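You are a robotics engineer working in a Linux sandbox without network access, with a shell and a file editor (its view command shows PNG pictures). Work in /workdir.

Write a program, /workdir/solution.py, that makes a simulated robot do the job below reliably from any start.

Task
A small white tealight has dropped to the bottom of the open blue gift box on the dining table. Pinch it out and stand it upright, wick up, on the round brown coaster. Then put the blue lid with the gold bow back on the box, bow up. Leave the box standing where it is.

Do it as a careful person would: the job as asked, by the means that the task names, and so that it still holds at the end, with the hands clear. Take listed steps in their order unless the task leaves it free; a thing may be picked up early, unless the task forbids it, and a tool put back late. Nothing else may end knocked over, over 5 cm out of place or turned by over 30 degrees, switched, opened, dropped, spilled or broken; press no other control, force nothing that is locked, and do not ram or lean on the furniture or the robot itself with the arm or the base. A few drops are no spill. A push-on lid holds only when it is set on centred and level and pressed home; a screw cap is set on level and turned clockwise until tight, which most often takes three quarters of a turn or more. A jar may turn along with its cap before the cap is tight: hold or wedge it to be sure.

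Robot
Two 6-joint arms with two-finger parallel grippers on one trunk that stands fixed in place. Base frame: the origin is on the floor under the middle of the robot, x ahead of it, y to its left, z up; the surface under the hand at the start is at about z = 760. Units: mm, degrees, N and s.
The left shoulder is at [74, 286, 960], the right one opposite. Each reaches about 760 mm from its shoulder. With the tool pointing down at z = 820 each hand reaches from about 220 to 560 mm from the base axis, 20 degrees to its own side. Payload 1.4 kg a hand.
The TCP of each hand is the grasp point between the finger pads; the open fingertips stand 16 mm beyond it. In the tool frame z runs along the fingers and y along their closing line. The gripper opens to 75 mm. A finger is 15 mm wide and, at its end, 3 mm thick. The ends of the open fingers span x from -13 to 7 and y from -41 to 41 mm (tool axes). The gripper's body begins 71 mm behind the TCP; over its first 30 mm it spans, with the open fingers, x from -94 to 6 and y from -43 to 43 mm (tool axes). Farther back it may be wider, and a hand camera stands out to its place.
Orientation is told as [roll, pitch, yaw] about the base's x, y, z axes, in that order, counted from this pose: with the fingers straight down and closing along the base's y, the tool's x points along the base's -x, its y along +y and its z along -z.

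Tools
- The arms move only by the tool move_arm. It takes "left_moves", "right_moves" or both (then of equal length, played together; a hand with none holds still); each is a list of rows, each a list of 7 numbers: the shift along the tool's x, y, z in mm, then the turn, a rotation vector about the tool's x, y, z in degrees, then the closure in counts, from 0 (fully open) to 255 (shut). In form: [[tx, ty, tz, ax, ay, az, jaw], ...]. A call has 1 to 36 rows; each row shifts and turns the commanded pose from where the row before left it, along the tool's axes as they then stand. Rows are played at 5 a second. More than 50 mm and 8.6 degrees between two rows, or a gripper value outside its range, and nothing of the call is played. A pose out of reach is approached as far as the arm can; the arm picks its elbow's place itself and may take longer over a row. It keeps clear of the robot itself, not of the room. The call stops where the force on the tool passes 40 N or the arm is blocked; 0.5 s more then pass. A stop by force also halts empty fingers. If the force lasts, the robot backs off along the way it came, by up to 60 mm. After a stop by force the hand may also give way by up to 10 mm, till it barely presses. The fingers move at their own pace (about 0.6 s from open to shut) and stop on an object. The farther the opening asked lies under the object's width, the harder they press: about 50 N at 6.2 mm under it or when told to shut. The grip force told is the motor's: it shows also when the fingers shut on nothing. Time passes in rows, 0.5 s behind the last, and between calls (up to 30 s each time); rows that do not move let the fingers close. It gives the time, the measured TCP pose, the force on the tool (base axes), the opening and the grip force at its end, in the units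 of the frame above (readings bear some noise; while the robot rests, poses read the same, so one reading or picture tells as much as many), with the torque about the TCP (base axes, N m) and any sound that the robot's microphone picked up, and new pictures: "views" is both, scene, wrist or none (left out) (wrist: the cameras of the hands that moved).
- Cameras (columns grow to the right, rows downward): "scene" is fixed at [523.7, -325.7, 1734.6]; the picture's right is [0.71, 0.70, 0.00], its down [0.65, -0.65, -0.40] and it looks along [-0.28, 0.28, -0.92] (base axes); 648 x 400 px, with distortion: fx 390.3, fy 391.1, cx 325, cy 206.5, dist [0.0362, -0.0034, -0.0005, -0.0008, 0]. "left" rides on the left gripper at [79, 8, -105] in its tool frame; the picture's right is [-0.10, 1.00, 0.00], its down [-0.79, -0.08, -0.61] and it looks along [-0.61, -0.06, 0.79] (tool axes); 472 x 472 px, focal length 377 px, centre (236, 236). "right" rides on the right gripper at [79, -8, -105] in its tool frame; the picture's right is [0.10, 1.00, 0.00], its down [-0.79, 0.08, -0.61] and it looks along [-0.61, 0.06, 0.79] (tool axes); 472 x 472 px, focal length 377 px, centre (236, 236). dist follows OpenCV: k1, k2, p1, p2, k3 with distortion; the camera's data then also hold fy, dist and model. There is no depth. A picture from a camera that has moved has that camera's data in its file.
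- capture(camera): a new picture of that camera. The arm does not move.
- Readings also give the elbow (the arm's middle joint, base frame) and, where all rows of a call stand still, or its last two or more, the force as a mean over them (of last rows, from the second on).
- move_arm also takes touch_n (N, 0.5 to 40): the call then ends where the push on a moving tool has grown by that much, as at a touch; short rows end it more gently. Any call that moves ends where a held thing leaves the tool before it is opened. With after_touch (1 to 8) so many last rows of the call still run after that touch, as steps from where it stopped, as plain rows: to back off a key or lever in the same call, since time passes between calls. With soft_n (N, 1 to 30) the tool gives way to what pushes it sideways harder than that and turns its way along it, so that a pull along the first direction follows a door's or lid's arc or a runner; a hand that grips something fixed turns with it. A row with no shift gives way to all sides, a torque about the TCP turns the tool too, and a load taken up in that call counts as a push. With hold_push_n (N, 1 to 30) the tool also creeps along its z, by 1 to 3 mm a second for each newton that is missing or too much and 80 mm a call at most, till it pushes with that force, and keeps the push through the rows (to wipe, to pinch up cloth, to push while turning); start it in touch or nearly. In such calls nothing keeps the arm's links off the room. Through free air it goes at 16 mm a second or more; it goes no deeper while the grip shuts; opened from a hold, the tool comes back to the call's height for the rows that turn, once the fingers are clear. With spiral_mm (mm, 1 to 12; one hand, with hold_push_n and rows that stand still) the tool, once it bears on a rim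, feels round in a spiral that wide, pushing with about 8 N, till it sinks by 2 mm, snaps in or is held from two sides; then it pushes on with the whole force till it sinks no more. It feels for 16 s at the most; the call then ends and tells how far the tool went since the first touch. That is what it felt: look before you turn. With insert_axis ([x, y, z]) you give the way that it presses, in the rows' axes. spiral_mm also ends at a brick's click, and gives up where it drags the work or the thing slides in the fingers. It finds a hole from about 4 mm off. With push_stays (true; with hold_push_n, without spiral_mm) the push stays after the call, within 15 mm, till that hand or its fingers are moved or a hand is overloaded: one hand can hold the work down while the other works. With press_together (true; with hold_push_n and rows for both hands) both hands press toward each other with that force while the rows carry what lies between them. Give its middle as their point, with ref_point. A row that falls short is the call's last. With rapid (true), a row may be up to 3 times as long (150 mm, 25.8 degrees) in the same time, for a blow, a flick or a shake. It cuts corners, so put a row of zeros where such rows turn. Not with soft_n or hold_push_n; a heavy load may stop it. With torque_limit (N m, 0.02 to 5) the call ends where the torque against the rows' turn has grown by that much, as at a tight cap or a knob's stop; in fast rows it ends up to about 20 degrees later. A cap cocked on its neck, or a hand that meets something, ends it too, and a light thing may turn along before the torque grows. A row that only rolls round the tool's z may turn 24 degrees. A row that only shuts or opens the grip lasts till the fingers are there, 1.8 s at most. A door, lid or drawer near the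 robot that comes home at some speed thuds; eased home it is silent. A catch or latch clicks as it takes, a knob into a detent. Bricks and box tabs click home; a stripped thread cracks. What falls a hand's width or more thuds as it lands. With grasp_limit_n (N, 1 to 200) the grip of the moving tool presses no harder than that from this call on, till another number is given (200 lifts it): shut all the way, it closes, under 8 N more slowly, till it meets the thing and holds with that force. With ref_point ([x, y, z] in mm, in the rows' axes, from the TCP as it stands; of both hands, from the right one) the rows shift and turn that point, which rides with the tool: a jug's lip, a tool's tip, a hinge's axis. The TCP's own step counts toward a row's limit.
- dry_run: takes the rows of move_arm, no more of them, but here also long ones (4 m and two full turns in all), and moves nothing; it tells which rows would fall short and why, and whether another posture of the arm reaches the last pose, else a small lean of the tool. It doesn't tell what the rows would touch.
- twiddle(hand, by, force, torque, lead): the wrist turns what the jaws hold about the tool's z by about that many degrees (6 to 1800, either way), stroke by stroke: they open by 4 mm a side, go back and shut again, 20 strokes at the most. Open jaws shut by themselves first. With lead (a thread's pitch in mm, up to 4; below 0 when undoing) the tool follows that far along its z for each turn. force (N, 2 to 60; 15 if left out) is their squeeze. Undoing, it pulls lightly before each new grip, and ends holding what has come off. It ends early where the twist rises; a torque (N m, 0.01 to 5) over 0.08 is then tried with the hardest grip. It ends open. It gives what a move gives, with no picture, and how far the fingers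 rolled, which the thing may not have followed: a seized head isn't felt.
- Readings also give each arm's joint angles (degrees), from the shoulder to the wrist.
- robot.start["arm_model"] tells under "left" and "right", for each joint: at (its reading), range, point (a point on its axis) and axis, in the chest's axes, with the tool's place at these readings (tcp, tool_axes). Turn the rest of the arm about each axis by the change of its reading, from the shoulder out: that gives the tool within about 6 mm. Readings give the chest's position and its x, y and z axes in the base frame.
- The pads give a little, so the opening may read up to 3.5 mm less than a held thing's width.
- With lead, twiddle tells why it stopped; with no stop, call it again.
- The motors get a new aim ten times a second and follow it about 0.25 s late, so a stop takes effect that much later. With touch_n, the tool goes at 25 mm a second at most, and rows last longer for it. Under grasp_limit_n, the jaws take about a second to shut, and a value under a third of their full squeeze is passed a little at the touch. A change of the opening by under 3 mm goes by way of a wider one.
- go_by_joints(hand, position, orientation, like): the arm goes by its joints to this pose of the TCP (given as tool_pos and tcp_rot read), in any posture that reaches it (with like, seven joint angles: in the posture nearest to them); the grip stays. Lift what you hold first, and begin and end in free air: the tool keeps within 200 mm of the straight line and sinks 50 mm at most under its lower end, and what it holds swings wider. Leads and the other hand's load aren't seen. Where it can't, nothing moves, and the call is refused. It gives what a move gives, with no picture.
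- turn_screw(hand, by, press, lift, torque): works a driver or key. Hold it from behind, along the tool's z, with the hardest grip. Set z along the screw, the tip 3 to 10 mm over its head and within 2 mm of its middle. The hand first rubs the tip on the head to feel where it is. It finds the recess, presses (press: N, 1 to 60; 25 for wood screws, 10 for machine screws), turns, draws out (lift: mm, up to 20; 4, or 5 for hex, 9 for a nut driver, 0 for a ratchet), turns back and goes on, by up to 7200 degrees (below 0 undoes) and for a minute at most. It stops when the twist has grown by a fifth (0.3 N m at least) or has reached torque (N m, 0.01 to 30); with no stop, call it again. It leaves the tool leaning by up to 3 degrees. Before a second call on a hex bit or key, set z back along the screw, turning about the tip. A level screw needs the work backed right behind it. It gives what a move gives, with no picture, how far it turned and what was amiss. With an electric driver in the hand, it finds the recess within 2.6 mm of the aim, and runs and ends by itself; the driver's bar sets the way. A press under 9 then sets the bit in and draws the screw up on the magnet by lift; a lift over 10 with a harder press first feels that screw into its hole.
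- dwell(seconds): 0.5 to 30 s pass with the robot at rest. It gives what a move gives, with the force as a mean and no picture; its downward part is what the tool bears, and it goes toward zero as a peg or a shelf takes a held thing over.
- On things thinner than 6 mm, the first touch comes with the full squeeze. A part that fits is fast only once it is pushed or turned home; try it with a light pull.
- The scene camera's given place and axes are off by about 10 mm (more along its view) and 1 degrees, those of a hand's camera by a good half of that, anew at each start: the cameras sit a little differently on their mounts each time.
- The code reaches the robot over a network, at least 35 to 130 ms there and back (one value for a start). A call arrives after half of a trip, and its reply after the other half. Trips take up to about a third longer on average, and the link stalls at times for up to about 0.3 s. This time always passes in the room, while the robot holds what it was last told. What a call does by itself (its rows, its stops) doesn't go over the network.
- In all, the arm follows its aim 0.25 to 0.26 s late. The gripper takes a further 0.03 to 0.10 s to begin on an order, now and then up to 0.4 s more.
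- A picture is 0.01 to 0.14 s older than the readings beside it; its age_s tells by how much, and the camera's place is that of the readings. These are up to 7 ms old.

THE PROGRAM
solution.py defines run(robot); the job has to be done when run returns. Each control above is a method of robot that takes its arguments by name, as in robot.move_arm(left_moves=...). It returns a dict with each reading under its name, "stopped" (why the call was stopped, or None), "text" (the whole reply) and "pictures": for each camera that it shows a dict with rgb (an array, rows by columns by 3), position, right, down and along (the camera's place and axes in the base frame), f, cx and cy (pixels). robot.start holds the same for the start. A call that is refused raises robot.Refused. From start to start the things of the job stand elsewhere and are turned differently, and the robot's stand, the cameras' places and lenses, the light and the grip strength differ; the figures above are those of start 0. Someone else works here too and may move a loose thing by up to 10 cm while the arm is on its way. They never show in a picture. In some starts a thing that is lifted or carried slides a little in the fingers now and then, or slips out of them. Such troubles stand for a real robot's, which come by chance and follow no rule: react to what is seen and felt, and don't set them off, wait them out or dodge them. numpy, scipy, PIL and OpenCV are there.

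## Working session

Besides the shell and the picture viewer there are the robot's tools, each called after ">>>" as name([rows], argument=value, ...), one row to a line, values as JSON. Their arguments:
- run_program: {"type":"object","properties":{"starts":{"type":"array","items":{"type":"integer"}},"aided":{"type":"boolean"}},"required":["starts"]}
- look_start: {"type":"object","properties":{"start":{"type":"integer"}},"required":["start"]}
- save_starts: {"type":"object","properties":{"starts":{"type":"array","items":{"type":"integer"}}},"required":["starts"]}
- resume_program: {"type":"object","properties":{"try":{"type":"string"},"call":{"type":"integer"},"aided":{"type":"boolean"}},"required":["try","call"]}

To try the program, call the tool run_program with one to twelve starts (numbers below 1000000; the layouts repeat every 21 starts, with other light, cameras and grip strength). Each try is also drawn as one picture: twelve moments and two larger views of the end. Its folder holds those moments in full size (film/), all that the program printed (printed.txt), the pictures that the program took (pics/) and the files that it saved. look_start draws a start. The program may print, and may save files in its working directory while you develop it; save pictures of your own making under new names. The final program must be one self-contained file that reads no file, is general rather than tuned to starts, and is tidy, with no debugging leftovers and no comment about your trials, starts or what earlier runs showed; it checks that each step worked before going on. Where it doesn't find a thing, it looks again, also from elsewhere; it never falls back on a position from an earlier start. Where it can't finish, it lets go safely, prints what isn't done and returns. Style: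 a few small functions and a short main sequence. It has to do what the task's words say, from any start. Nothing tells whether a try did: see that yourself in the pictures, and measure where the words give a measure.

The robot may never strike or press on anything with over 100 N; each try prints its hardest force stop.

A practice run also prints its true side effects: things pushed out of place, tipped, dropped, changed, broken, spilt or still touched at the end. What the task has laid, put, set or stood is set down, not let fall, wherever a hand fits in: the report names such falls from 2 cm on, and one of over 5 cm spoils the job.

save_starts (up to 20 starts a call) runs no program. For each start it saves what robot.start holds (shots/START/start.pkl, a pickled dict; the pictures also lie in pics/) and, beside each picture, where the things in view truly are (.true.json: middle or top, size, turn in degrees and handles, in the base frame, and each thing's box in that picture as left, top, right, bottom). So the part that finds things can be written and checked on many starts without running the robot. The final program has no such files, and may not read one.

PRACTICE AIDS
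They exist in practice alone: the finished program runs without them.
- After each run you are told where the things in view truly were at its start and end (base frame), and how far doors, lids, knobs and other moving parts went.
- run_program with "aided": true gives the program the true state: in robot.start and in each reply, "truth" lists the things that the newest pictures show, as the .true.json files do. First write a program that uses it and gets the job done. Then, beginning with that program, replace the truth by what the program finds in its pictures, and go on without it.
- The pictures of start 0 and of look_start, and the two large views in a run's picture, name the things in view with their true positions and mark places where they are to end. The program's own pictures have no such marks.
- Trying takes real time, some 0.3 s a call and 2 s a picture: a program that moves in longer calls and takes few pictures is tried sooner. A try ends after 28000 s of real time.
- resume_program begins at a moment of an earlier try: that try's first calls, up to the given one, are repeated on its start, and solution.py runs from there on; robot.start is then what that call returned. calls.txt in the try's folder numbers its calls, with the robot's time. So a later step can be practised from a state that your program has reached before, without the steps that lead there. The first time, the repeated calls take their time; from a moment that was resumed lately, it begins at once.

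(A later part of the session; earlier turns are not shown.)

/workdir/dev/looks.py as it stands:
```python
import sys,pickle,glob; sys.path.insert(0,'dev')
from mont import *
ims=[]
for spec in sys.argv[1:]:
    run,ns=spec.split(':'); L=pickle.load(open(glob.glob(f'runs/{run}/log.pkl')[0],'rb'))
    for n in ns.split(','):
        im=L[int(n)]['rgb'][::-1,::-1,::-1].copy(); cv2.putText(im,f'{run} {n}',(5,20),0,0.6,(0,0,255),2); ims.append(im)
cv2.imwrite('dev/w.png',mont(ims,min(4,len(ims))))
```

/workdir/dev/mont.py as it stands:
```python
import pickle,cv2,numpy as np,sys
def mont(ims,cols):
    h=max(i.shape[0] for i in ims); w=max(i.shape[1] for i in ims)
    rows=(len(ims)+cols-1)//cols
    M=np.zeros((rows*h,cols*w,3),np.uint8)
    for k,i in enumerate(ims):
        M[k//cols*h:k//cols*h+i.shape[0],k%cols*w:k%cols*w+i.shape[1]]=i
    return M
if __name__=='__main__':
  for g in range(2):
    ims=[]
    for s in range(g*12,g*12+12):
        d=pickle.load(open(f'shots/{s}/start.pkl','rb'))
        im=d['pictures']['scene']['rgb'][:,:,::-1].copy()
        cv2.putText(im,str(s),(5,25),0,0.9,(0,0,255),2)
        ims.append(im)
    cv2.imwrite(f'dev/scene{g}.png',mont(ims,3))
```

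```bash
cd /workdir; f(){ sed -e 's/light \[[^|]*|//; s/| aster.*//' | cut -c1-190; }; grep -A75 "DROP" runs/029_start94/dbg.txt | f; echo; echo =====95; grep -A28 "DROP" runs/029_start95/dbg.txt | f
```

```text
  !! DROP hook_lid 1 3 3 x lid [505.0, 176.0, 881.0] y-7.0 t14
  move l hook_lid<seat_lid<shut_box t=83 [516.5 171.1 909.4] y-2 t31 m127 miss [-0.4 -1.4  1.9] w 16.8
Setback: dropped
  grip l 0 -> 16.8
  move l retreat<clear<attempt t=86 [528.  158.5 878.5] y-2 t25 m106 miss [ 9.  -3.5 20.7] w 16.8
  !! left None ["left hand out of reach, approached as far as the arm can: row 1 (row 1: the arm can't take that pose from this posture; short by 0.0 mm and 4.0 degrees)"]
  grip l 45 -> 44.8
  move l park<retreat<clear t=90 [313.1 323.5 953.5] y-1 t11 m60 miss [ -8.3   1.8 -22.2] w 74.8
  move r park<retreat<clear t=93 [ 308.6 -342.6  954.7] y-2 t16 m60 miss [-0.2 -1.7 -0.5] w 75.0
  move l park<retreat<clear t=94 [313.1 323.5 953.5] y-1 t11 m60 miss [ -9.    0.3 -23.6] w 74.8
    track lid_edges 1.00 [545.7 154.  855. ] y-9.1 s8.3
  move l watch<locate_lid<shut_box t=98 [ 479.   174.1 1040.2] y-17 t16 m18 miss [ -8.8  -0.3 -22.2] w 74.8
  look 18 l watch<locate_lid<shut_box mount 1.00  x lid [527.0, 167.0, 869.0] y-8.0 t10 | t box [531.0, 167.0, 808.0] y-98.0 t0 
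    track lid_edges 0.84 None
    track lid_edges 0.84 [543.4 149.9 840. ] y-11.0 s9.2
    plan_lid ('left', 25, '[533.7 158.6 830.5] y-2.5 s0.0')
  move l watch<take_lid<shut_box t=101 [495.7 159.3 981.9] y-11 t20 m58 miss [ -6.9   1.3 -30.6] w 74.8
  look 19 l watch<take_lid<shut_box mount 1.00  x lid [527.0, 167.0, 869.0] y-8.0 t10 | t box [531.0, 167.0, 808.0] y-98.0 t0 
    track lid_edges 0.85 [544.1 150.8 840.1] y-10.8 s9.3
  move l travel<take_lid<shut_box t=103 [524.6 154.9 921.5] y-11 t34 m127 miss [ -7.7   1.3 -26.6] w 74.8
  look 20 l take_lid<shut_box<attempt mount 1.00  x lid [527.0, 167.0, 869.0] y-8.0 t10 | t box [531.0, 167.0, 808.0] y-98.0 t0 
    track lid_edges 0.68 [545.5 153.8 841.6] y-10.5 s10.0
  move l take_lid<shut_box<attempt t=104 [530.9 156.4 888.3] y-10 t35 m142 miss [ -1.8   0.  -14.1] w 44.8
  look 21 l take_lid<shut_box<attempt mount 1.00  x lid [531.0, 167.0, 857.0] y-8.0 t0 | t box [531.0, 167.0, 808.0] y-98.0 t0 
    track lid_edges 0.17 None
Setback: the lid is not where it was
  move l park<retreat<clear t=108 [313.1 323.5 953.5] y-1 t11 m60 miss [ -9.6   2.  -23.1] w 74.8
  move l park<retreat<clear t=109 [313.1 323.5 953.5] y-1 t11 m60 miss [ -9.    1.6 -24.4] w 74.8
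    track lid_edges 1.00 [545.2 154.5 845.8] y-9.1 s1.0
  move l watch<locate_lid<shut_box t=113 [ 483.1  173.2 1031.3] y-17 t16 m22 miss [ -8.5   1.  -23.4] w 74.8
  look 22 l watch<locate_lid<shut_box mount 1.00  x lid [531.0, 167.0, 857.0] y-8.0 t0 | t box [531.0, 167.0, 808.0] y-98.0 t0 
    track lid_edges 0.89 [542.7 150.9 826.9] y-10.9 s0.9
    plan_lid ('left', 25, '[533.7 158.6 830.5] y-2.5 s0.0')
  move l watch<take_lid<shut_box t=114 [500.  159.3 969.2] y-11 t20 m63 miss [ -6.6   0.2 -25.5] w 74.8
  look 23 l watch<take_lid<shut_box mount 1.00  x lid [531.0, 167.0, 857.0] y-8.0 t0 | t box [531.0, 167.0, 808.0] y-98.0 t0 
    track lid_edges 0.83 [543.7 151.9 827.7] y-10.7 s0.6
  move l travel<take_lid<shut_box t=115 [538.2 153.2 911.3] y-11 t24 m82 miss [ -4.4   0.2 -19. ] w 74.8
  look 24 l take_lid<shut_box<attempt mount 1.00  x lid [531.0, 167.0, 857.0] y-8.0 t0 | t box [531.0, 167.0, 808.0] y-98.0 t0 
    track lid_edges 0.75 [545.1 155.8 827.4] y-10.5 s0.4
  move l take_lid<shut_box<attempt t=118 [539.1 157.  876. ] y-10 t25 m97 miss [-0.9  0.1 -3.6] w 44.5
  look 25 l take_lid<shut_box<attempt mount 1.00  x lid [533.0, 167.0, 856.0] y-8.0 t0 | t box [532.0, 167.0, 808.0] y-98.0 t0 
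    track lid_edges 0.54 [547.4 156.5 825.5] y-10.6 s0.4
  move l take_lid<shut_box<attempt t=122 [541.4 157.6 874.1] y-11 t25 m96 miss [-1.7 -0.4 -1.6] w 44.5
  grip l 0 -> 16.8
    push_lid no
  look 26 l lid_in_hand<lift_lid<shut_box mount 1.00  x lid [526.0, 173.0, 909.0] y-12.0 t4 | t box [527.0, 173.0, 808.0] y-102.0 t0 
    track lid_edges 0.75 [539.2 162.8 880.7] y-14.3 s4.1
    lid_in_hand (array([14.7,  0.2, 45.5]), array([ 177.5,  -26.6, -176. ]))
  move l seat_lid<shut_box<attempt t=126 [526.5 157.8 937.7] y1 t27 m86 miss [ -8.9   2.1 -27.8] w 16.5
  move r watch<watch_from_side<seat_lid t=129 [421.6  -6.6 941.1] y56 t43 m137 miss [-1.4  0.1  1.3] w 75.0
  look 27 r watch<watch_from_side<seat_lid mount 1.00  x lid [510.0, 174.0, 891.0] y-1.0 t1 | t box [527.0, 173.0, 808.0] y-102.0 t0 
  look 28 l lid_in_hand<seat_lid<shut_box mount 1.00  x lid [510.0, 174.0, 891.0] y-1.0 t1 | t box [527.0, 173.0, 808.0] y-102.0 t0 
    track lid_edges 0.75 [523.7 161.  862.3] y-3.2 s1.2
    lid_in_hand (array([15.1,  0.2, 45.6]), array([ 177.1,  -26.7, -175.4]))
  look 29 r lid_on_box<measure<hook_lid mount 1.00  x lid [510.0, 174.0, 891.0] y-1.0 t1 | t box [527.0, 173.0, 808.0] y-102.0 t0 
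    track covered_box_edges 0.90 [540.5 160.7 760.4] y-14.2 s0.0
    correct r [  6.7   2.3   0.4   0.    0.  -11.7] => [ 49.5 -32.9  -5.9] [-3.3 -1.4 10.2]
    track lid_edges 0.84 [-16.2  -1.2 103.3] y11.1 s0.7
    correct l [  6.6   1.9  -0.9   0.1   0.4 -11.8] => [ 20.  -18.7  -6.4] [-0.   3.9 11.2]
  move l hook_lid<seat_lid<shut_box t=132 [515.1 170.1 929.9] y1 t33 m121 miss [ -8.8   2.6 -21.2] w 16.5
  look 30 r lid_on_box<measure<hook_lid mount 1.00  x lid [501.0, 180.0, 890.0] y-12.0 t9 | t box [527.0, 173.0, 808.0] y-102.0 t0 
    track covered_box_edges 0.62 [538.  160.5 766.3] y-7.4 s9.1
Setback: the box does not stand on the table
  grip l 0 -> 16.5
  move l retreat<clear<attempt t=135 [ 526.6  157.6 1018. ] y2 t27 m40 miss [ -8.9   1.9 -25. ] w 16.5
  move l retreat<clear<attempt t=138 [526.6 157.6 878. ] y2 t27 m112 miss [14.4  0.7 10.6] w 16.5
  grip l 45 -> 45.1
  move l park<retreat<clear t=142 [308.4 310.1 954. ] y11 t11 m60 miss [ -8.6   2.1 -21.2] w 75.0
  move r park<retreat<clear t=145 [ 354.7 -372.4  954.5] y10 t16 m60 miss [-0.3 -1.4 -2.7] w 75.0
  move l park<retreat<clear t=146 [308.4 310.1 954. ] y11 t11 m60 miss [ -8.6   0.7 -22.6] w 75.0
    track lid_edges 0.96 [549.6 154.9 853.4] y-13.9 s10.1
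  move l watch<locate_lid<shut_box t=150 [ 482.   175.2 1038.5] y-16 t16 m15 miss [ -7.9   1.2 -21.7] w 75.0
  look 31 l watch<locate_lid<shut_box mount 1.00  x lid [530.0, 169.0, 869.0] y-13.0 t12 | t box [542.0, 166.0, 808.0] y-102.0 t0 
    track lid_edges 0.88 [550.4 155.9 841.1] y-4.1 s12.0
    plan_lid ('left', 25, '[533.7 158.6 830.5] y-2.5 s0.0')
  move l watch<take_lid<shut_box t=151 [500.3 159.5 982.8] y-4 t20 m55 miss [ -6.7   1.  -30.2] w 75.0

=====95
  !! DROP hook_lid 2 1 4 x lid [510.0, -206.0, 880.0] y-8.0 t15
  move r hook_lid<seat_lid<shut_box t=81 [ 521.3 -182.3  908.1] y0 t32 m127 miss [ -7.4 -10.2   2. ] w 16.5
Setback: dropped
  move l park<retreat<clear t=84 [320.  352.8 958.7] y-4 t16 m60 miss [-0.1 -0.  -1.3] w 75.0
  grip r 0 -> 16.5
  move r retreat<clear<attempt t=86 [ 524.5 -179.3  878.2] y-0 t25 m111 miss [14.3  6.6 30.2] w 16.5
  !! right None ["right hand out of reach, approached as far as the arm can: row 1 (row 1: the arm can't take that pose from this posture; short by 0.0 mm and 6.0 degrees)"]
  grip r 45 -> 45.2
  move r park<retreat<clear t=90 [ 307.1 -316.2  953.9] y-1 t12 m60 miss [-13.4  -5.3 -30.5] w 75.0
  move r park<retreat<clear t=91 [ 307.1 -316.2  953.9] y-1 t12 m60 miss [-13.5  -3.8 -31. ] w 75.0
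    track lid_edges 0.88 [ 548.7 -167.7  848.3] y-2.0 s10.6
  move r watch<locate_lid<shut_box t=95 [ 480.9 -187.9 1032.8] y15 t16 m20 miss [-13.4  -4.6 -33.1] w 75.0
Setback: the right arm fell short
  move r park<retreat<clear t=96 [ 307.1 -316.2  953.9] y-1 t12 m60 miss [-16.6  -3.5 -31.4] w 75.0
Setback: the right arm fell short
  move r park<retreat<clear t=97 [ 307.1 -316.2  953.9] y-1 t12 m60 miss [-15.7  -3.9 -31.8] w 75.0
Setback: the right arm fell short
  move r park<retreat<clear t=98 [ 307.1 -316.2  953.9] y-1 t12 m60 miss [-15.4  -2.5 -31.8] w 75.0
Setback: the right arm fell short
  move r park<retreat<clear t=99 [ 307.1 -316.2  953.9] y-1 t12 m60 miss [-14.9  -2.  -32.1] w 75.0
Setback: the right arm fell short
Not done: the lid is not on the box.
  move r park<retreat<clear t=100 [ 307.1 -316.2  953.9] y-1 t12 m60 miss [-14.6  -3.  -32.1] w 75.0
Setback: the right arm fell short
  move r park<retreat<clear t=100 [ 307.1 -316.2  953.9] y-1 t12 m60 miss [-14.6  -2.9 -32.1] w 75.0
Setback: the right arm fell short
  move r park<retreat<clear t=101 [ 307.1 -316.2  953.9] y-1 t12 m60 miss [-14.6  -2.9 -32. ] w 75.0
Setback: the right arm fell short
  move r park<retreat<clear t=102 [ 307.1 -316.2  953.9] y-1 t12 m60 miss [-14.2  -4.1 -31.3] w 75.0
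```

```bash
cd /workdir; f(){ sed -e 's/light \[[^|]*|//; s/| aster.*//' | cut -c1-190; }; for s in 87 90; do echo ==== $s; grep -A45 "DROP" runs/029_start$s/dbg.txt | f | grep -v "correct\|track"; done; grep -B10 "coaster has gone" runs/029_start90/dbg.txt | cut -c1-220; grep -B12 "hangs askew" runs/029_start91/dbg.txt | f
```

```text
==== 87
  !! DROP hook_lid 1 3 4 x lid [504.0, -118.0, 880.0] y0.0 t17
  move r hook_lid<seat_lid<shut_box t=121 [ 495.6 -124.8  908. ] y9 t47 m130 miss [-1.  -1.   7.1] w 14.8
Setback: dropped
  move l park<retreat<clear t=124 [277.2 325.  955.7] y5 t11 m49 miss [ 0.2 -1.2  0.2] w 75.1
  grip r 0 -> 14.8
  move r retreat<clear<attempt t=126 [ 506.8 -112.2  877.4] y9 t40 m135 miss [13.4  1.8 26.8] w 14.8
  grip r 45 -> 44.8
  move r park<retreat<clear t=130 [ 292.  -329.8  961.6] y1 t16 m58 miss [0.5 1.1 4.1] w 74.7
  move r watch<locate_lid<shut_box t=134 [ 456.5 -141.7 1037.5] y22 t20 m15 miss [-0.4  2.4  2. ] w 74.7
  look 27 r watch<locate_lid<shut_box mount 1.00  x lid [530.0, -109.0, 869.0] y1.0 t12 | t box [536.0, -108.0, 808.0] y-89.0 t0 
    plan_lid ('right', 25, '[ 514.6 -111.3  830.5] y3.2 s0.0')
  move r watch<take_lid<shut_box t=136 [ 476.3 -106.1  986.7] y5 t20 m23 miss [-0.2  0.8  0.6] w 74.7
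  look 28 r watch<take_lid<shut_box mount 1.00  x lid [530.0, -109.0, 869.0] y1.0 t12 | t box [536.0, -108.0, 808.0] y-89.0 t0 
  move r travel<take_lid<shut_box t=137 [ 505.4 -107.6  924.3] y4 t35 m94 miss [ 0.1  1.2 -1. ] w 74.7
  look 29 r take_lid<shut_box<attempt mount 1.00  x lid [530.0, -109.0, 869.0] y1.0 t12 | t box [536.0, -108.0, 808.0] y-89.0 t0 
  move r take_lid<shut_box<attempt t=138 [ 514.5 -110.1  890.1] y4 t36 m103 miss [-0.7  0.2  1.1] w 44.8
  look 30 r take_lid<shut_box<attempt mount 1.00  x lid [530.0, -109.0, 869.0] y1.0 t12 | t box [536.0, -108.0, 808.0] y-89.0 t0 
  move r take_lid<shut_box<attempt t=139 [ 515.1 -111.8  887.8] y4 t36 m103 miss [-0.3  0.7  1.2] w 44.8
  grip r 0 -> 15.2
  move r push_lid<shut_box<attempt t=143 [ 524.7 -110.9  870.3] y4 t25 m56 miss [11.6  3.4 25.5] w 15.2
  look 31 r lid_in_hand<push_lid<shut_box mount 1.00  x lid [549.0, -105.0, 875.0] y-1.0 t5 | t box [548.0, -104.0, 815.0] y-91.0 t6 
    lid_in_hand (array([15.1,  0.2, 46.5]), array([ 179.8,  -24.8, -179.1]))
    push_lid no
  look 32 r lid_in_hand<lift_lid<shut_box mount 1.00  x lid [536.0, -108.0, 933.0] y-1.0 t1 | t box [540.0, -107.0, 808.0] y-91.0 t0 
    lid_in_hand (array([14.9,  0.3, 46.6]), array([ 179.8,  -24.8, -179.1]))
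  move r seat_lid<shut_box<attempt t=147 [ 508.7 -111.9  939. ] y4 t25 m42 miss [-0.6 -1.2 -8.6] w 15.2
  move l watch<watch_from_side<seat_lid t=149 [399.6  53.1 941.4] y-55 t43 m128 miss [ 0.5 -1.2  0.9] w 75.1
  look 33 l watch<watch_from_side<seat_lid mount 1.00  x lid [519.0, -112.0, 912.0] y0.0 t1 | t box [540.0, -107.0, 808.0] y-91.0 t0 
  look 34 r lid_in_hand<seat_lid<shut_box mount 1.00  x lid [519.0, -112.0, 912.0] y0.0 t1 | t box [540.0, -107.0, 808.0] y-91.0 t0 
    lid_in_hand (array([14.1,  1. , 42.9]), array([ 180. ,  -24.5, -179.3]))
  look 35 l lid_on_box<measure<hook_lid mount 1.00  x lid [519.0, -112.0, 912.0] y0.0 t1 | t box [540.0, -107.0, 808.0] y-91.0 t0 
  move r hook_lid<seat_lid<shut_box t=151 [ 498.6 -124.8  927.3] y4 t31 m74 miss [-1.2 -0.2 -3.6] w 15.2
  look 36 l lid_on_box<measure<hook_lid mount 1.00  x lid [529.0, -115.0, 903.0] y0.0 t8 | t box [540.0, -107.0, 808.0] y-91.0 t0 
==== 90
  !! DROP hook_lid 1 2 4 x lid [506.0, -148.0, 881.0] y0.0 t15
  move r hook_lid<seat_lid<shut_box t=134 [ 489.6 -167.1  908.5] y2 t37 m129 miss [-0.5  0.8 11.1] w 14.6
Setback: dropped
  move l park<retreat<clear t=137 [282.4 311.  963.6] y1 t19 m27 miss [-1.2 -1.6 -2.7] w 75.1
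  grip r 0 -> 14.6
  move r retreat<clear<attempt t=139 [ 501.4 -154.9  877.6] y2 t31 m96 miss [15.5 -0.5 31.5] w 14.6
  grip r 45 -> 44.8
  move r park<retreat<clear t=144 [ 281.5 -337.5  963.3] y0 t17 m45 miss [ 5.   1.8 -3.2] w 74.8
  move r watch<locate_lid<shut_box t=148 [ 448.6 -173.3 1015.7] y18 t20 m26 miss [-0.3 -0.2  2.1] w 74.8
  look 24 r watch<locate_lid<shut_box mount 0.98  x lid [534.0, -142.0, 869.0] y1.0 t12 | t box [540.0, -141.0, 808.0] y-89.0 t0 
    plan_lid ('right', 25, '[ 506.8 -154.8  830.5] y1.0 s0.0')
  move r watch<take_lid<shut_box t=149 [ 472.3 -153.6  984.3] y2 t20 m28 miss [0.4 0.5 0.9] w 74.8
  look 25 r watch<take_lid<shut_box mount 0.98  x lid [534.0, -142.0, 869.0] y1.0 t12 | t box [540.0, -141.0, 808.0] y-89.0 t0 
  move r travel<take_lid<shut_box t=151 [ 500.9 -153.4  924.8] y2 t36 m97 miss [3.4 4.  0.1] w 74.8
  look 26 r take_lid<shut_box<attempt mount 0.98  x lid [534.0, -142.0, 869.0] y1.0 t12 | t box [540.0, -141.0, 808.0] y-89.0 t0 
  move r take_lid<shut_box<attempt t=153 [ 508.5 -153.7  888.6] y2 t36 m107 miss [-0.5  1.  -0.4] w 44.8
  look 27 r take_lid<shut_box<attempt mount 0.98  x lid [534.0, -142.0, 869.0] y1.0 t12 | t box [540.0, -141.0, 808.0] y-89.0 t0 
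  move r take_lid<shut_box<attempt t=154 [ 509.5 -155.6  888. ] y1 t36 m107 miss [-0.4  0.4 -0.5] w 44.8
  grip r 0 -> 15.1
  move r push_lid<shut_box<attempt t=157 [ 519.2 -155.7  868.7] y1 t25 m58 miss [12.7  1.8 26.4] w 15.1
  look 28 r lid_in_hand<push_lid<shut_box mount 0.98  x lid [553.0, -141.0, 876.0] y0.0 t5 | t box [551.0, -141.0, 815.0] y-90.0 t7 
    lid_in_hand (array([15.2, -0.1, 45.4]), array([ 179.5,  -25.2, -179.2]))
    push_lid no
  look 29 r lid_in_hand<lift_lid<shut_box mount 0.98  x lid [539.0, -142.0, 933.0] y0.0 t0 | t box [545.0, -141.0, 808.0] y-90.0 t0 
    lid_in_hand (array([15.3, -0.2, 45.3]), array([ 179.5,  -25.1, -179.2]))
  move r seat_lid<shut_box<attempt t=162 [ 501.4 -154.9  938. ] y2 t25 m48 miss [ 2.1  1.4 -4.7] w 15.1
  move l watch<watch_from_side<seat_lid t=164 [391.6   9.7 940.9] y-55 t43 m131 miss [ 0.5 -3.9  2.3] w 75.1
  look 30 l watch<watch_from_side<seat_lid mount 1.00  x lid [523.0, -142.0, 912.0] y0.0 t1 | t box [545.0, -141.0, 808.0] y-90.0 t0 
  look 31 r lid_in_hand<seat_lid<shut_box mount 0.98  x lid [523.0, -142.0, 912.0] y0.0 t1 | t box [545.0, -141.0, 808.0] y-90.0 t0 
    lid_in_hand (array([15.6,  0.2, 45.3]), array([ 179.5,  -25.2, -179.2]))
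  look 32 l lid_on_box<measure<hook_lid mount 1.00  x lid [523.0, -142.0, 912.0] y0.0 t1 | t box [545.0, -141.0, 808.0] y-90.0 t0 
  move r hook_lid<seat_lid<shut_box t=166 [ 489.8 -167.5  930. ] y2 t32 m76 miss [ 1.   0.9 -3.9] w 15.1
  look 33 l lid_on_box<measure<hook_lid mount 1.00  x lid [536.0, -148.0, 907.0] y0.0 t8 | t box [545.0, -141.0, 808.0] y-90.0 t0 
  grip r 0 -> 36.5
    pinch_light True
  move r watch<place_light<stand_light t=33 [ 468.6 -351.6  903.2] y-10 t25 m97 miss [ 0.7  0.7 -2.2] w 36.5
  look 4 r watch<place_light<stand_light mount 0.98 light [479.0, -345.0, 890.0] y-101.0 t0 | x lid [404.0, 117.0, 786.0] y60.0 t0 | t box [520.0, -143.0, 808.0] y-90.0 t0 | aster [561.0, -358.0, 763.0] y25.0 t0
    find_coaster [ 538.5 -362.   760. ] y-0.0 s0.0
  move r travel<place_light<stand_light t=34 [ 531.8 -360.8  910. ] y-10 t25 m64 miss [-2.3  1.   0.6] w 36.5
  move r travel<place_light<stand_light t=35 [ 531.8 -360.8  837.1] y-10 t25 m90 miss [ 0.2 -0.1  0.7] w 36.5
  look 5 r place_light<stand_light<attempt mount 0.98 light [542.0, -354.0, 827.0] y-101.0 t1 | x lid [404.0, 117.0, 786.0] y60.0 t0 | t box [520.0, -143.0, 808.0] y-90.0 t0 | aster [561.0, -358.0, 763.0] y25.0 t0
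    find_coaster None
    find_coaster None
Setback: the coaster has gone
  move l travel<take_lid<shut_box t=63 [321.2 373.5 910. ] y39 t25 m81 miss [ 1.   1.3 -0.9] w 74.8
  move l travel<take_lid<shut_box t=65 [321.2 373.5 843.6] y39 t25 m71 miss [0.9 1.2 0.3] w 74.8
  look 11 l take_lid<shut_box<attempt mount 1.00  x lid [329.0, 377.0, 786.0] y39.0 t0 | t box [470.0, 151.0, 808.0] y-90.0 t0 
    track lid_edges 0.83 [326.  378.6 759.2] y39.4 s0.1
    correct l [ 0.   0.  -0.8 -0.1 -0.1  0. ] => [-5.7  0.8  1.2] [-0.2 -0.8 -0. ]
  move l take_lid<shut_box<attempt t=66 [321.  374.4 808.6] y39 t25 m63 miss [-0.3  0.2 -0.3] w 44.5
  look 12 l take_lid<shut_box<attempt mount 1.00  x lid [329.0, 377.0, 786.0] y39.0 t0 | t box [470.0, 151.0, 808.0] y-90.0 t0 
    track lid_edges 0.66 [325.9 378.5 759.8] y39.3 s0.2
  grip l 0 -> 15.3
    push_lid no
  look 13 l lid_in_hand<lift_lid<shut_box mount 1.00  x lid [324.0, 376.0, 903.0] y39.0 t2 | t box [470.0, 151.0, 808.0] y-90.0 t0 
    track lid_edges 0.37 None
Setback: the lid hangs askew
```

```bash
cd /workdir; python dev/looks.py 029_start90:5 029_start91:12,13 ; sed -n '/hangs askew/,$p' runs/029_start91/dbg.txt | grep -A2 "look.*lid_in_hand" | cut -c1-200; grep -h -A1 "look.*lid_in_hand" runs/0{14,15,21,22,23,28,29}_*/dbg.txt | grep track | awk '{print $3}' | sort -n | head -20 | tr '\n' ' '; grep -n "reach" runs/029_start95/calls.txt; grep -n "^\(6[0-9]\|7[0-9]\) " runs/029_start95/calls.txt
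```

```text
  look 20 l lid_in_hand<lift_lid<shut_box mount 1.00 light [407.0, -119.0, 774.0] y-140.0 t0 | x lid [324.0, 378.0, 918.0] y32.0 t1 | t box [470.0, 151.0, 808.0] y-90.0 t0 | aster [404.0, -117.0, 763.
    track lid_edges 0.77 [321.4 379.3 892.2] y32.3 s0.6
    lid_in_hand (array([13.9, -0.1, 45.9]), array([ 176.4,  -24.6, -172.4]))
--
  look 22 l lid_in_hand<seat_lid<shut_box mount 1.00 light [407.0, -119.0, 774.0] y-140.0 t0 | x lid [470.0, 152.0, 916.0] y0.0 t1 | t box [470.0, 151.0, 808.0] y-90.0 t0 | aster [404.0, -117.0, 763.0
    track lid_edges 0.75 [467.4 151.8 890.2] y0.3 s0.2
    lid_in_hand (array([13.4, -0.4, 46.2]), array([ 176.6,  -24.5, -172.6]))
--
  look 30 l lid_in_hand<push_lid<shut_box mount 1.00 light [407.0, -119.0, 774.0] y-140.0 t0 | x lid [477.0, 152.0, 856.0] y4.0 t0 | t box [478.0, 153.0, 808.0] y-86.0 t0 | aster [404.0, -117.0, 763.0
    track lid_edges 0.75 [474.2 154.2 828.6] y4.2 s0.2
    lid_in_hand (array([15.5, -0. , 46. ]), array([ 179.6,  -25.1, -179.1]))
0.37 0.60 0.60 0.63 0.65 0.66 0.66 0.66 0.66 0.66 0.68 0.68 0.68 0.68 0.68 0.68 0.68 0.68 0.68 0.68 60:60 73.8 s capture
61:61 73.9 s capture
62:62 74.3 s capture
63:63 75.8 s move_arm
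64:64 75.8 s capture
65:65 77.3 s move_arm
66:66 78.0 s move_arm
67:67 78.1 s capture
68:68 80.8 s move_arm
69:69 80.9 s capture
70:70 83.6 s move_arm
71:71 84.4 s move_arm
72:72 85.7 s move_arm
73:73 87.1 s move_arm
74:74 87.9 s move_arm
75:75 90.0 s move_arm
76:76 90.8 s move_arm
77:77 90.8 s capture
78:78 94.6 s move_arm
79:79 96.5 s move_arm
```

View /workdir/dev/w.png

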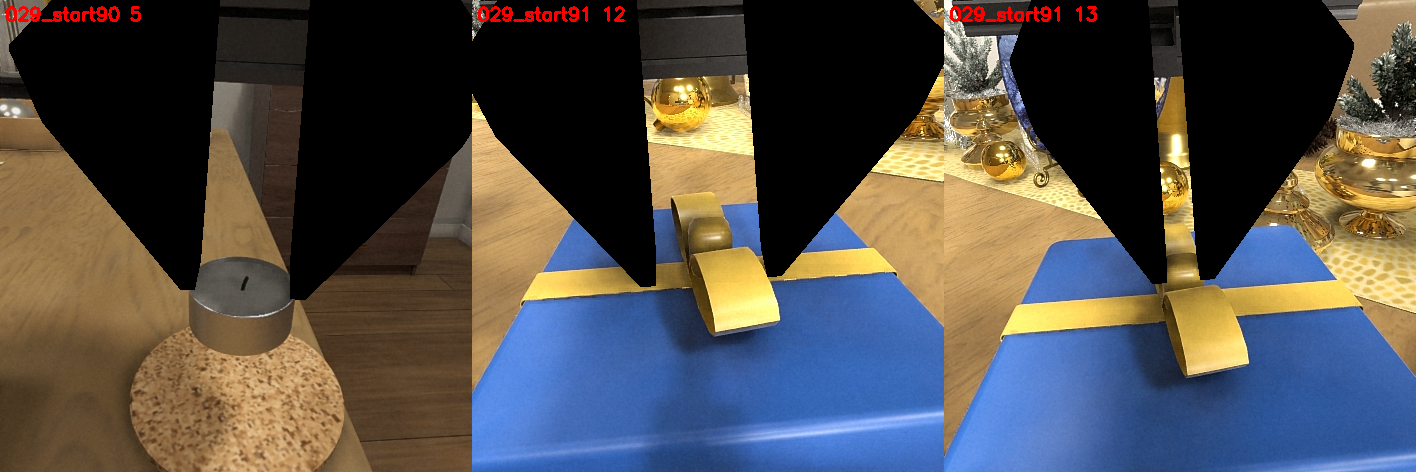

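```bash
cd /workdir; ls; wc -l src/*.py; cat build.sh; cat src/a_geo.py src/b_vis.py
```

```text
build.sh
dev
old
pics
runs
shots
solution.py
src
start0
   89 src/a_geo.py
  193 src/b_vis.py
   60 src/c_disc.py
  254 src/d_arm.py
  465 src/e_job.py
 1061 total
#!/bin/sh
cd /workdir
if [ "$1" = final ]; then cat src/*.py > solution.py; else cat src/*.py dev/debug.py > solution.py; fi
python -c "import solution" && wc -l solution.py
"""Lift the tealight out of the gift box, stand it on the coaster and put the lid on the box.

Poses are 4x4 matrices in the base frame; lengths are in mm and angles in degrees.
"""
from itertools import product

import cv2
import numpy as np
from numpy.lib.stride_tricks import sliding_window_view
from numpy.linalg import inv, norm
from scipy.ndimage import map_coordinates
from scipy.spatial.transform import Rotation

TABLE = 760.0
BOX_HALF, BOX_HEIGHT, BOX_FLOOR = 64.5, 97.0, 4.0
LID_HALF, LID_SKIRT, LID_SEAT, RIBBON_HALF = 69.2, 29.7, 70.5, 9.2
LIGHT_RADIUS, LIGHT_HEIGHT, WAX_HEIGHT = 19.0, 17.0, 14.5
COASTER_RADIUS, COASTER_HEIGHT = 50.0, 6.0
X, Y, Z = np.eye(3)
DOWN = np.diag([-1.0, 1.0, -1.0])


# ---------------------------------------------------------------- geometry

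def frame(position=(0, 0, 0), rotation=np.eye(3)):
    pose = np.tile(np.eye(4), (*rotation.shape[:-2], 1, 1))
    pose[..., :3, :3], pose[..., :3, 3] = rotation, position
    return pose


def twist(vector):
    """The pose for a shift (three numbers) and a rotation vector (three more)."""
    return frame(vector[:3], Rotation.from_rotvec(np.array(vector[3:], float), degrees=True).as_matrix())


def untwist(pose):
    return np.r_[pose[:3, 3], Rotation.from_matrix(pose[:3, :3]).as_rotvec(degrees=True)]


def up(height):
    return frame(height * Z)


def spin(angle):
    return twist([0, 0, 0, 0, 0, angle])


def apply(pose, points):
    return np.asarray(points, float) @ pose[..., :3, :3].swapaxes(-1, -2) + (
        pose[:3, 3] if pose.ndim == 2 else pose[:, None, :3, 3])


def heading(pose):
    return np.degrees(np.arctan2(-pose[0, 1], pose[1, 1]))


def standing(pose):
    """The nearest pose that stands level on the table."""
    return frame([*pose[:2, 3], TABLE]) @ spin(heading(pose))


def aim(position, yaw, tilt, lean=0):
    """Hand poses: fingers down, tilted forward by `tilt` and sideways by `lean`, heading `yaw`."""
    angles = np.stack(np.broadcast_arrays(yaw, lean, -tilt), -1)
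    return frame(position, Rotation.from_euler('ZXY', angles, degrees=True).as_matrix() @ DOWN)


def tilt_of(hand):
    return np.degrees(np.arctan2(-hand[2, 0], -hand[2, 2]))


def slope_of(thing):
    return np.degrees(np.arccos(min(thing[2, 2], 1)))


def line(*corners, count=8):
    return np.vstack([np.linspace(a, b, count) for a, b in zip(corners, corners[1:])])


def hand_outline(opening):
    """Points on the outer edges of the +y half of the hand, in the tool frame: finger, then body."""
    h = opening / 2
    finger = np.vstack([
        line((6, h + 3, 16), (6, h + 8, -10), (6, h + 14, -26), (6, h + 26, -52), (6, h + 26, -68)),
        line((-7, h + 3, 16), (-26, h + 7, -5), (-60, h + 18, -42), (-94, h + 26, -54), (-94, h + 26, -68)),
        line((6, h + 26, -52), (-94, h + 26, -54), count=14)])
    body = line((-94, 43, -101), (-94, 43, -71), (6, 43, -71), (6, 43, -85), (-20, 25, -90), (-20, 25, -150))
    return finger, body


# ---------------------------------------------------------------- pictures

class View:
    """A picture with its camera's pose. Pixels that show the camera's own hand are NaN."""

    def __init__(self, picture):
        axes = np.array([picture[key] for key in ('right', 'down', 'along')]).T
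        self.pose = frame(picture['position'], Rotation.from_matrix(axes).as_matrix())
        self.focal = np.array([picture['f'], picture.get('fy', picture['f'])])
        self.centre = np.array([picture['cx'], picture['cy']]) - 0.5
        self.distortion = picture.get('dist', np.zeros(5))
        self.rgb = picture['rgb'].astype(np.float32)

    def pixels(self, points):
        local = apply(inv(self.pose), points)
        x, y = np.moveaxis(local[..., :2] / np.maximum(local[..., 2:], 1), -1, 0)
        k1, k2, p1, p2, k3 = self.distortion
        r = np.minimum(x * x + y * y, 3)
        gain = 1 + r * (k1 + r * (k2 + r * k3))
        return self.centre + self.focal * np.stack([x * gain + 2 * p1 * x * y + p2 * (r + 2 * x * x),
                                                    y * gain + 2 * p2 * x * y + p1 * (r + 2 * y * y)], -1)

    def covered(self, points, border=0):
        """The pixels covered by the convex body with these corners."""
        hull = cv2.convexHull(self.pixels(points).round().astype(np.int32))
        mask = cv2.fillConvexPoly(np.zeros(self.rgb.shape[:2], np.uint8), hull, 1)
        return cv2.dilate(mask, np.ones((2 * border + 1,) * 2)) > 0

    def blueness(self):
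        return self.rgb[..., 2] - self.rgb[..., 0]

    def brightness(self, channel):
        return np.log(self.rgb[..., channel] + 8)

    def hue(self):
        """0 for wood, gold and cork, about 0.45 for white and 1.2 for blue, whatever the colour cast."""
        hue = cv2.blur(self.brightness(2) - self.brightness(0), (3, 3))
        return hue - np.nanpercentile(hue, 20)


def sample(image, pixels):
    return map_coordinates(image, [pixels[..., 1], pixels[..., 0]], order=1, cval=np.nan)


def scan(view, image, middle, span, step, pattern):
    """Slide a level pattern of points over a grid round `middle`; give the grid and what each point sees."""
    shifts = np.round(pattern[..., :2] / step).astype(int)
    pad = abs(shifts).max()
    nx, ny = (np.ones(2) * span / step).astype(int) + pad
    grid = middle + step * np.moveaxis(np.mgrid[-nx:nx + 1, -ny:ny + 1, :1][..., 0], 0, -1)
    inner = grid[pad:-pad, pad:-pad]
    windows = sliding_window_view(sample(image, view.pixels(grid)), inner.shape[:2])
    return inner.reshape(-1, 3), windows[shifts[..., 0] + pad, shifts[..., 1] + pad].reshape(*shifts.shape[:-1], -1)


# ---------------------------------------------------------------- box and lid

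def edge(start, end, outward, radius=0, count=14, trim=0.04):
    """Rows of point, direction, side of less contrast and rounding along a straight edge."""
    run = np.subtract(end, start)
    points = start + np.linspace(trim, 1 - trim, count)[:, None] * run
    return np.c_[points, np.tile(np.r_[run / norm(run), outward, radius], (count, 1))]


SIDES = [(X, Y), (Y, -X), (-X, -Y), (-Y, X)]


def box_edges(eye):
    """The box's edges that show from `eye`, in its own frame."""
    w, top, edges = BOX_HALF, BOX_HEIGHT * Z, []
    for out, along in SIDES:
        if eye @ out > w:
            edges.append(edge(w * (out - along), w * (out + along), -Z))
            edges.append(edge((w - 0.5) * (out - along) + top, (w - 0.5) * (out + along) + top, Z - out))
        else:
            edges.append(edge(w * (out - along) + top, w * (out + along) + top, out + Z * (eye @ out < w - 150)))
        if (eye @ out > w) != (eye @ along > w):
            edges.append(edge(w * (out + along), w * (out + along) + top, out + along, count=10))
    return np.vstack(edges)


def covered_box_edges(eye):
    edges = box_edges(eye)
    return edges[edges[:, 2] < LID_SEAT]


def lid_edges(eye):
    """The lid's edges that show from `eye`. Its ribbon runs along its y, the bow's loops along its x."""
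    w, top, rounding, corner, edges = LID_HALF, LID_SKIRT * Z, 2.5, 5.9, []
    for out, along in SIDES:
        near, ribbon = eye @ out > w, out[1] != 0
        for way in (along, -along):
            a, b = way * (w - 6), way * (RIBBON_HALF + 3) * ribbon
            rim = w * out if near else (w - rounding) * out + top - rounding * Z
            edges.append(edge(rim + a, rim + b, out - Z if near else out + Z, rounding * (not near), count=7))
            hem = RIBBON_HALF * way
            if ribbon:
                edges.append(edge(hem + (w - 3) * out + top + Z / 2, hem + 25 * out + top + Z / 2, -way, count=5))
            if ribbon and near:
                foot = hem + (w + 0.5) * out
                edges.append(edge(foot, foot + top - 3 * Z, -way, count=3, trim=0.15))
        if near != (eye @ along > w):
            foot = (w - corner) * (out + along)
            edges.append(edge(foot, foot + top - 3 * Z, out + along, corner, count=4, trim=0.15))
    return np.vstack(edges)


def edge_offsets(image, pixels, normals, reach):
    """How far along each normal the image falls off most steeply; NaN where it does not; what is in sight."""
    steps = np.arange(-reach - 1.5, reach + 1.6, 0.5)
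    across = np.arange(-2, 3)[:, None] * (normals[:, ::-1] * [1, -1])[:, None, None]
    profile = sample(image, pixels[:, None, None] + steps[:, None, None] * normals[:, None, None] + across).mean(2)
    fall = (profile[:, :-4] + profile[:, 1:-3] - profile[:, 3:-1] - profile[:, 4:]) / 3
    before, here, after, steps = fall[:, :-2], fall[:, 1:-1], fall[:, 2:], steps[3:-3]
    peaks = np.where((here >= before) & (here > after) & (here > 10), here * np.exp(-0.5 * (steps / reach) ** 2), 0)
    best = np.arange(len(pixels)), peaks.argmax(1)
    offsets = steps[best[1]] + 0.25 * ((before - after) / np.minimum(before - 2 * here + after, -1e-6))[best]
    return np.where(peaks[best] > 0, offsets, np.nan), np.isfinite(here[:, len(steps) // 2])


def fit(view, pose, model, image=None, spread=(30, 5), reaches=(20, 14, 8, 5, 3, 2, 2)):
    """Move `pose` till the model's edges lie on the picture's. Gives the share of edges met, and the pose."""
    image = view.blueness() if image is None else image
    first, prior = pose, np.repeat(spread, 3) ** -2.0
    for reach in reaches:
        eye = (inv(pose) @ view.pose)[:3, 3]
        points, along, outward, radius = np.split(model(eye), [3, 6, 9], 1)
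        aside = np.cross(along, points - eye)
        aside *= np.sign((aside * outward).sum(1, keepdims=True)) / norm(aside, axis=1, keepdims=True)
        points = points + radius * aside
        pixels, ahead, beside = view.pixels(apply(pose, [points, points + along, points + aside]))
        normals = (ahead - pixels)[:, ::-1] * [1, -1]
        normals *= np.sign((normals * (beside - pixels)).sum(1, keepdims=True))
        normals /= norm(normals, axis=1, keepdims=True) + 1e-9
        offsets, in_sight = edge_offsets(image, pixels, normals, reach)

        def shifts(candidate):
            return ((view.pixels(apply(candidate, points)) - pixels) * normals).sum(1)

        slopes = np.stack([shifts(pose @ twist(0.01 * unit)) / 0.01 for unit in np.eye(6)], 1)
        scale = max(reach / 4, 0.4)
        for _ in range(4):
            misses = np.nan_to_num(shifts(pose) - offsets, nan=1e3)
            weighted = slopes.T / (scale + misses ** 2 / scale) ** 2
            pull = weighted @ misses + prior * untwist(inv(first) @ pose)
            pose = pose @ twist(-np.linalg.solve(weighted @ slopes + np.diag(prior), pull))
    return np.sum(abs(misses) < 1) / max(in_sight.sum(), 0.7 * len(misses)), pose


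def track(view, guesses, model, slack=10, least=0.5):
    """The pose of a model that is within about `slack` of one of the guesses, or None."""
    for _ in range(2):
        share, pose = max((fit(view, frame(slack * way) @ guess, model)
                           for guess in guesses for way in (0 * X, X, -X, Y, -Y)), key=lambda result: result[0])
        guesses = [pose]
    return pose if share > least else None


def find_square(view, colour, middle, span, half, height):
    """The pose of the foot of a thing whose top shows as a square of `colour`, or None."""
    inside = np.array([[x, y, 0] for x, y in product([-0.82, -0.55, -0.3, 0.3, 0.55, 0.82], repeat=2)])
    outside = np.array([1.18 * out + t * along for out, along in SIDES for t in np.linspace(-1, 1, 9)])
    peaks = []
    for yaw in range(-45, 45, 9):
        spots, seen = scan(view, colour, middle + height * Z, span, 5, apply(spin(yaw), [inside, outside]) * half)
        scores = np.subtract(*np.nan_to_num(seen, nan=0.3).mean(1))
        peaks.append((scores.max(), yaw, *spots[scores.argmax()]))
    score, yaw, *top = max(peaks)
    return frame(top - height * Z) @ spin(yaw) if score > 0.4 else None


def find_box(view, middle, span):
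    pale = np.clip(2 - abs(view.hue() - 0.52) / 0.17, 0, 1)
    guess = find_square(view, pale, middle, span, BOX_HALF, BOX_HEIGHT)
    return None if guess is None else track(view, [guess], box_edges, 7)


LID_POSTURES = [(0, 0 * X), (90, 0 * X)] + [(50, 45 * apply(spin(angle), X)) for angle in range(0, 360, 45)]


def find_lid(view, middle, span):
    """The lid's pose, whether it lies on the table, lies on the box or leans on it."""
    blue = np.clip((view.hue() - 0.7) / 0.25, 0, 1)
    flat = find_square(view, blue, middle, span, LID_HALF, LID_SKIRT)
    if flat is None:
        return None
    top = flat @ up(LID_SKIRT)
    sight = (view.pose - top)[:3, 3]
    tops = [frame(sight * (TABLE + height - middle[2]) / sight[2]) @ top @ twist(np.r_[0 * X, slope])
            for height, slope in LID_POSTURES]
    return track(view, [top @ spin(yaw) @ up(-LID_SKIRT) for top in tops for yaw in (0, 90)], lid_edges, 7)
```

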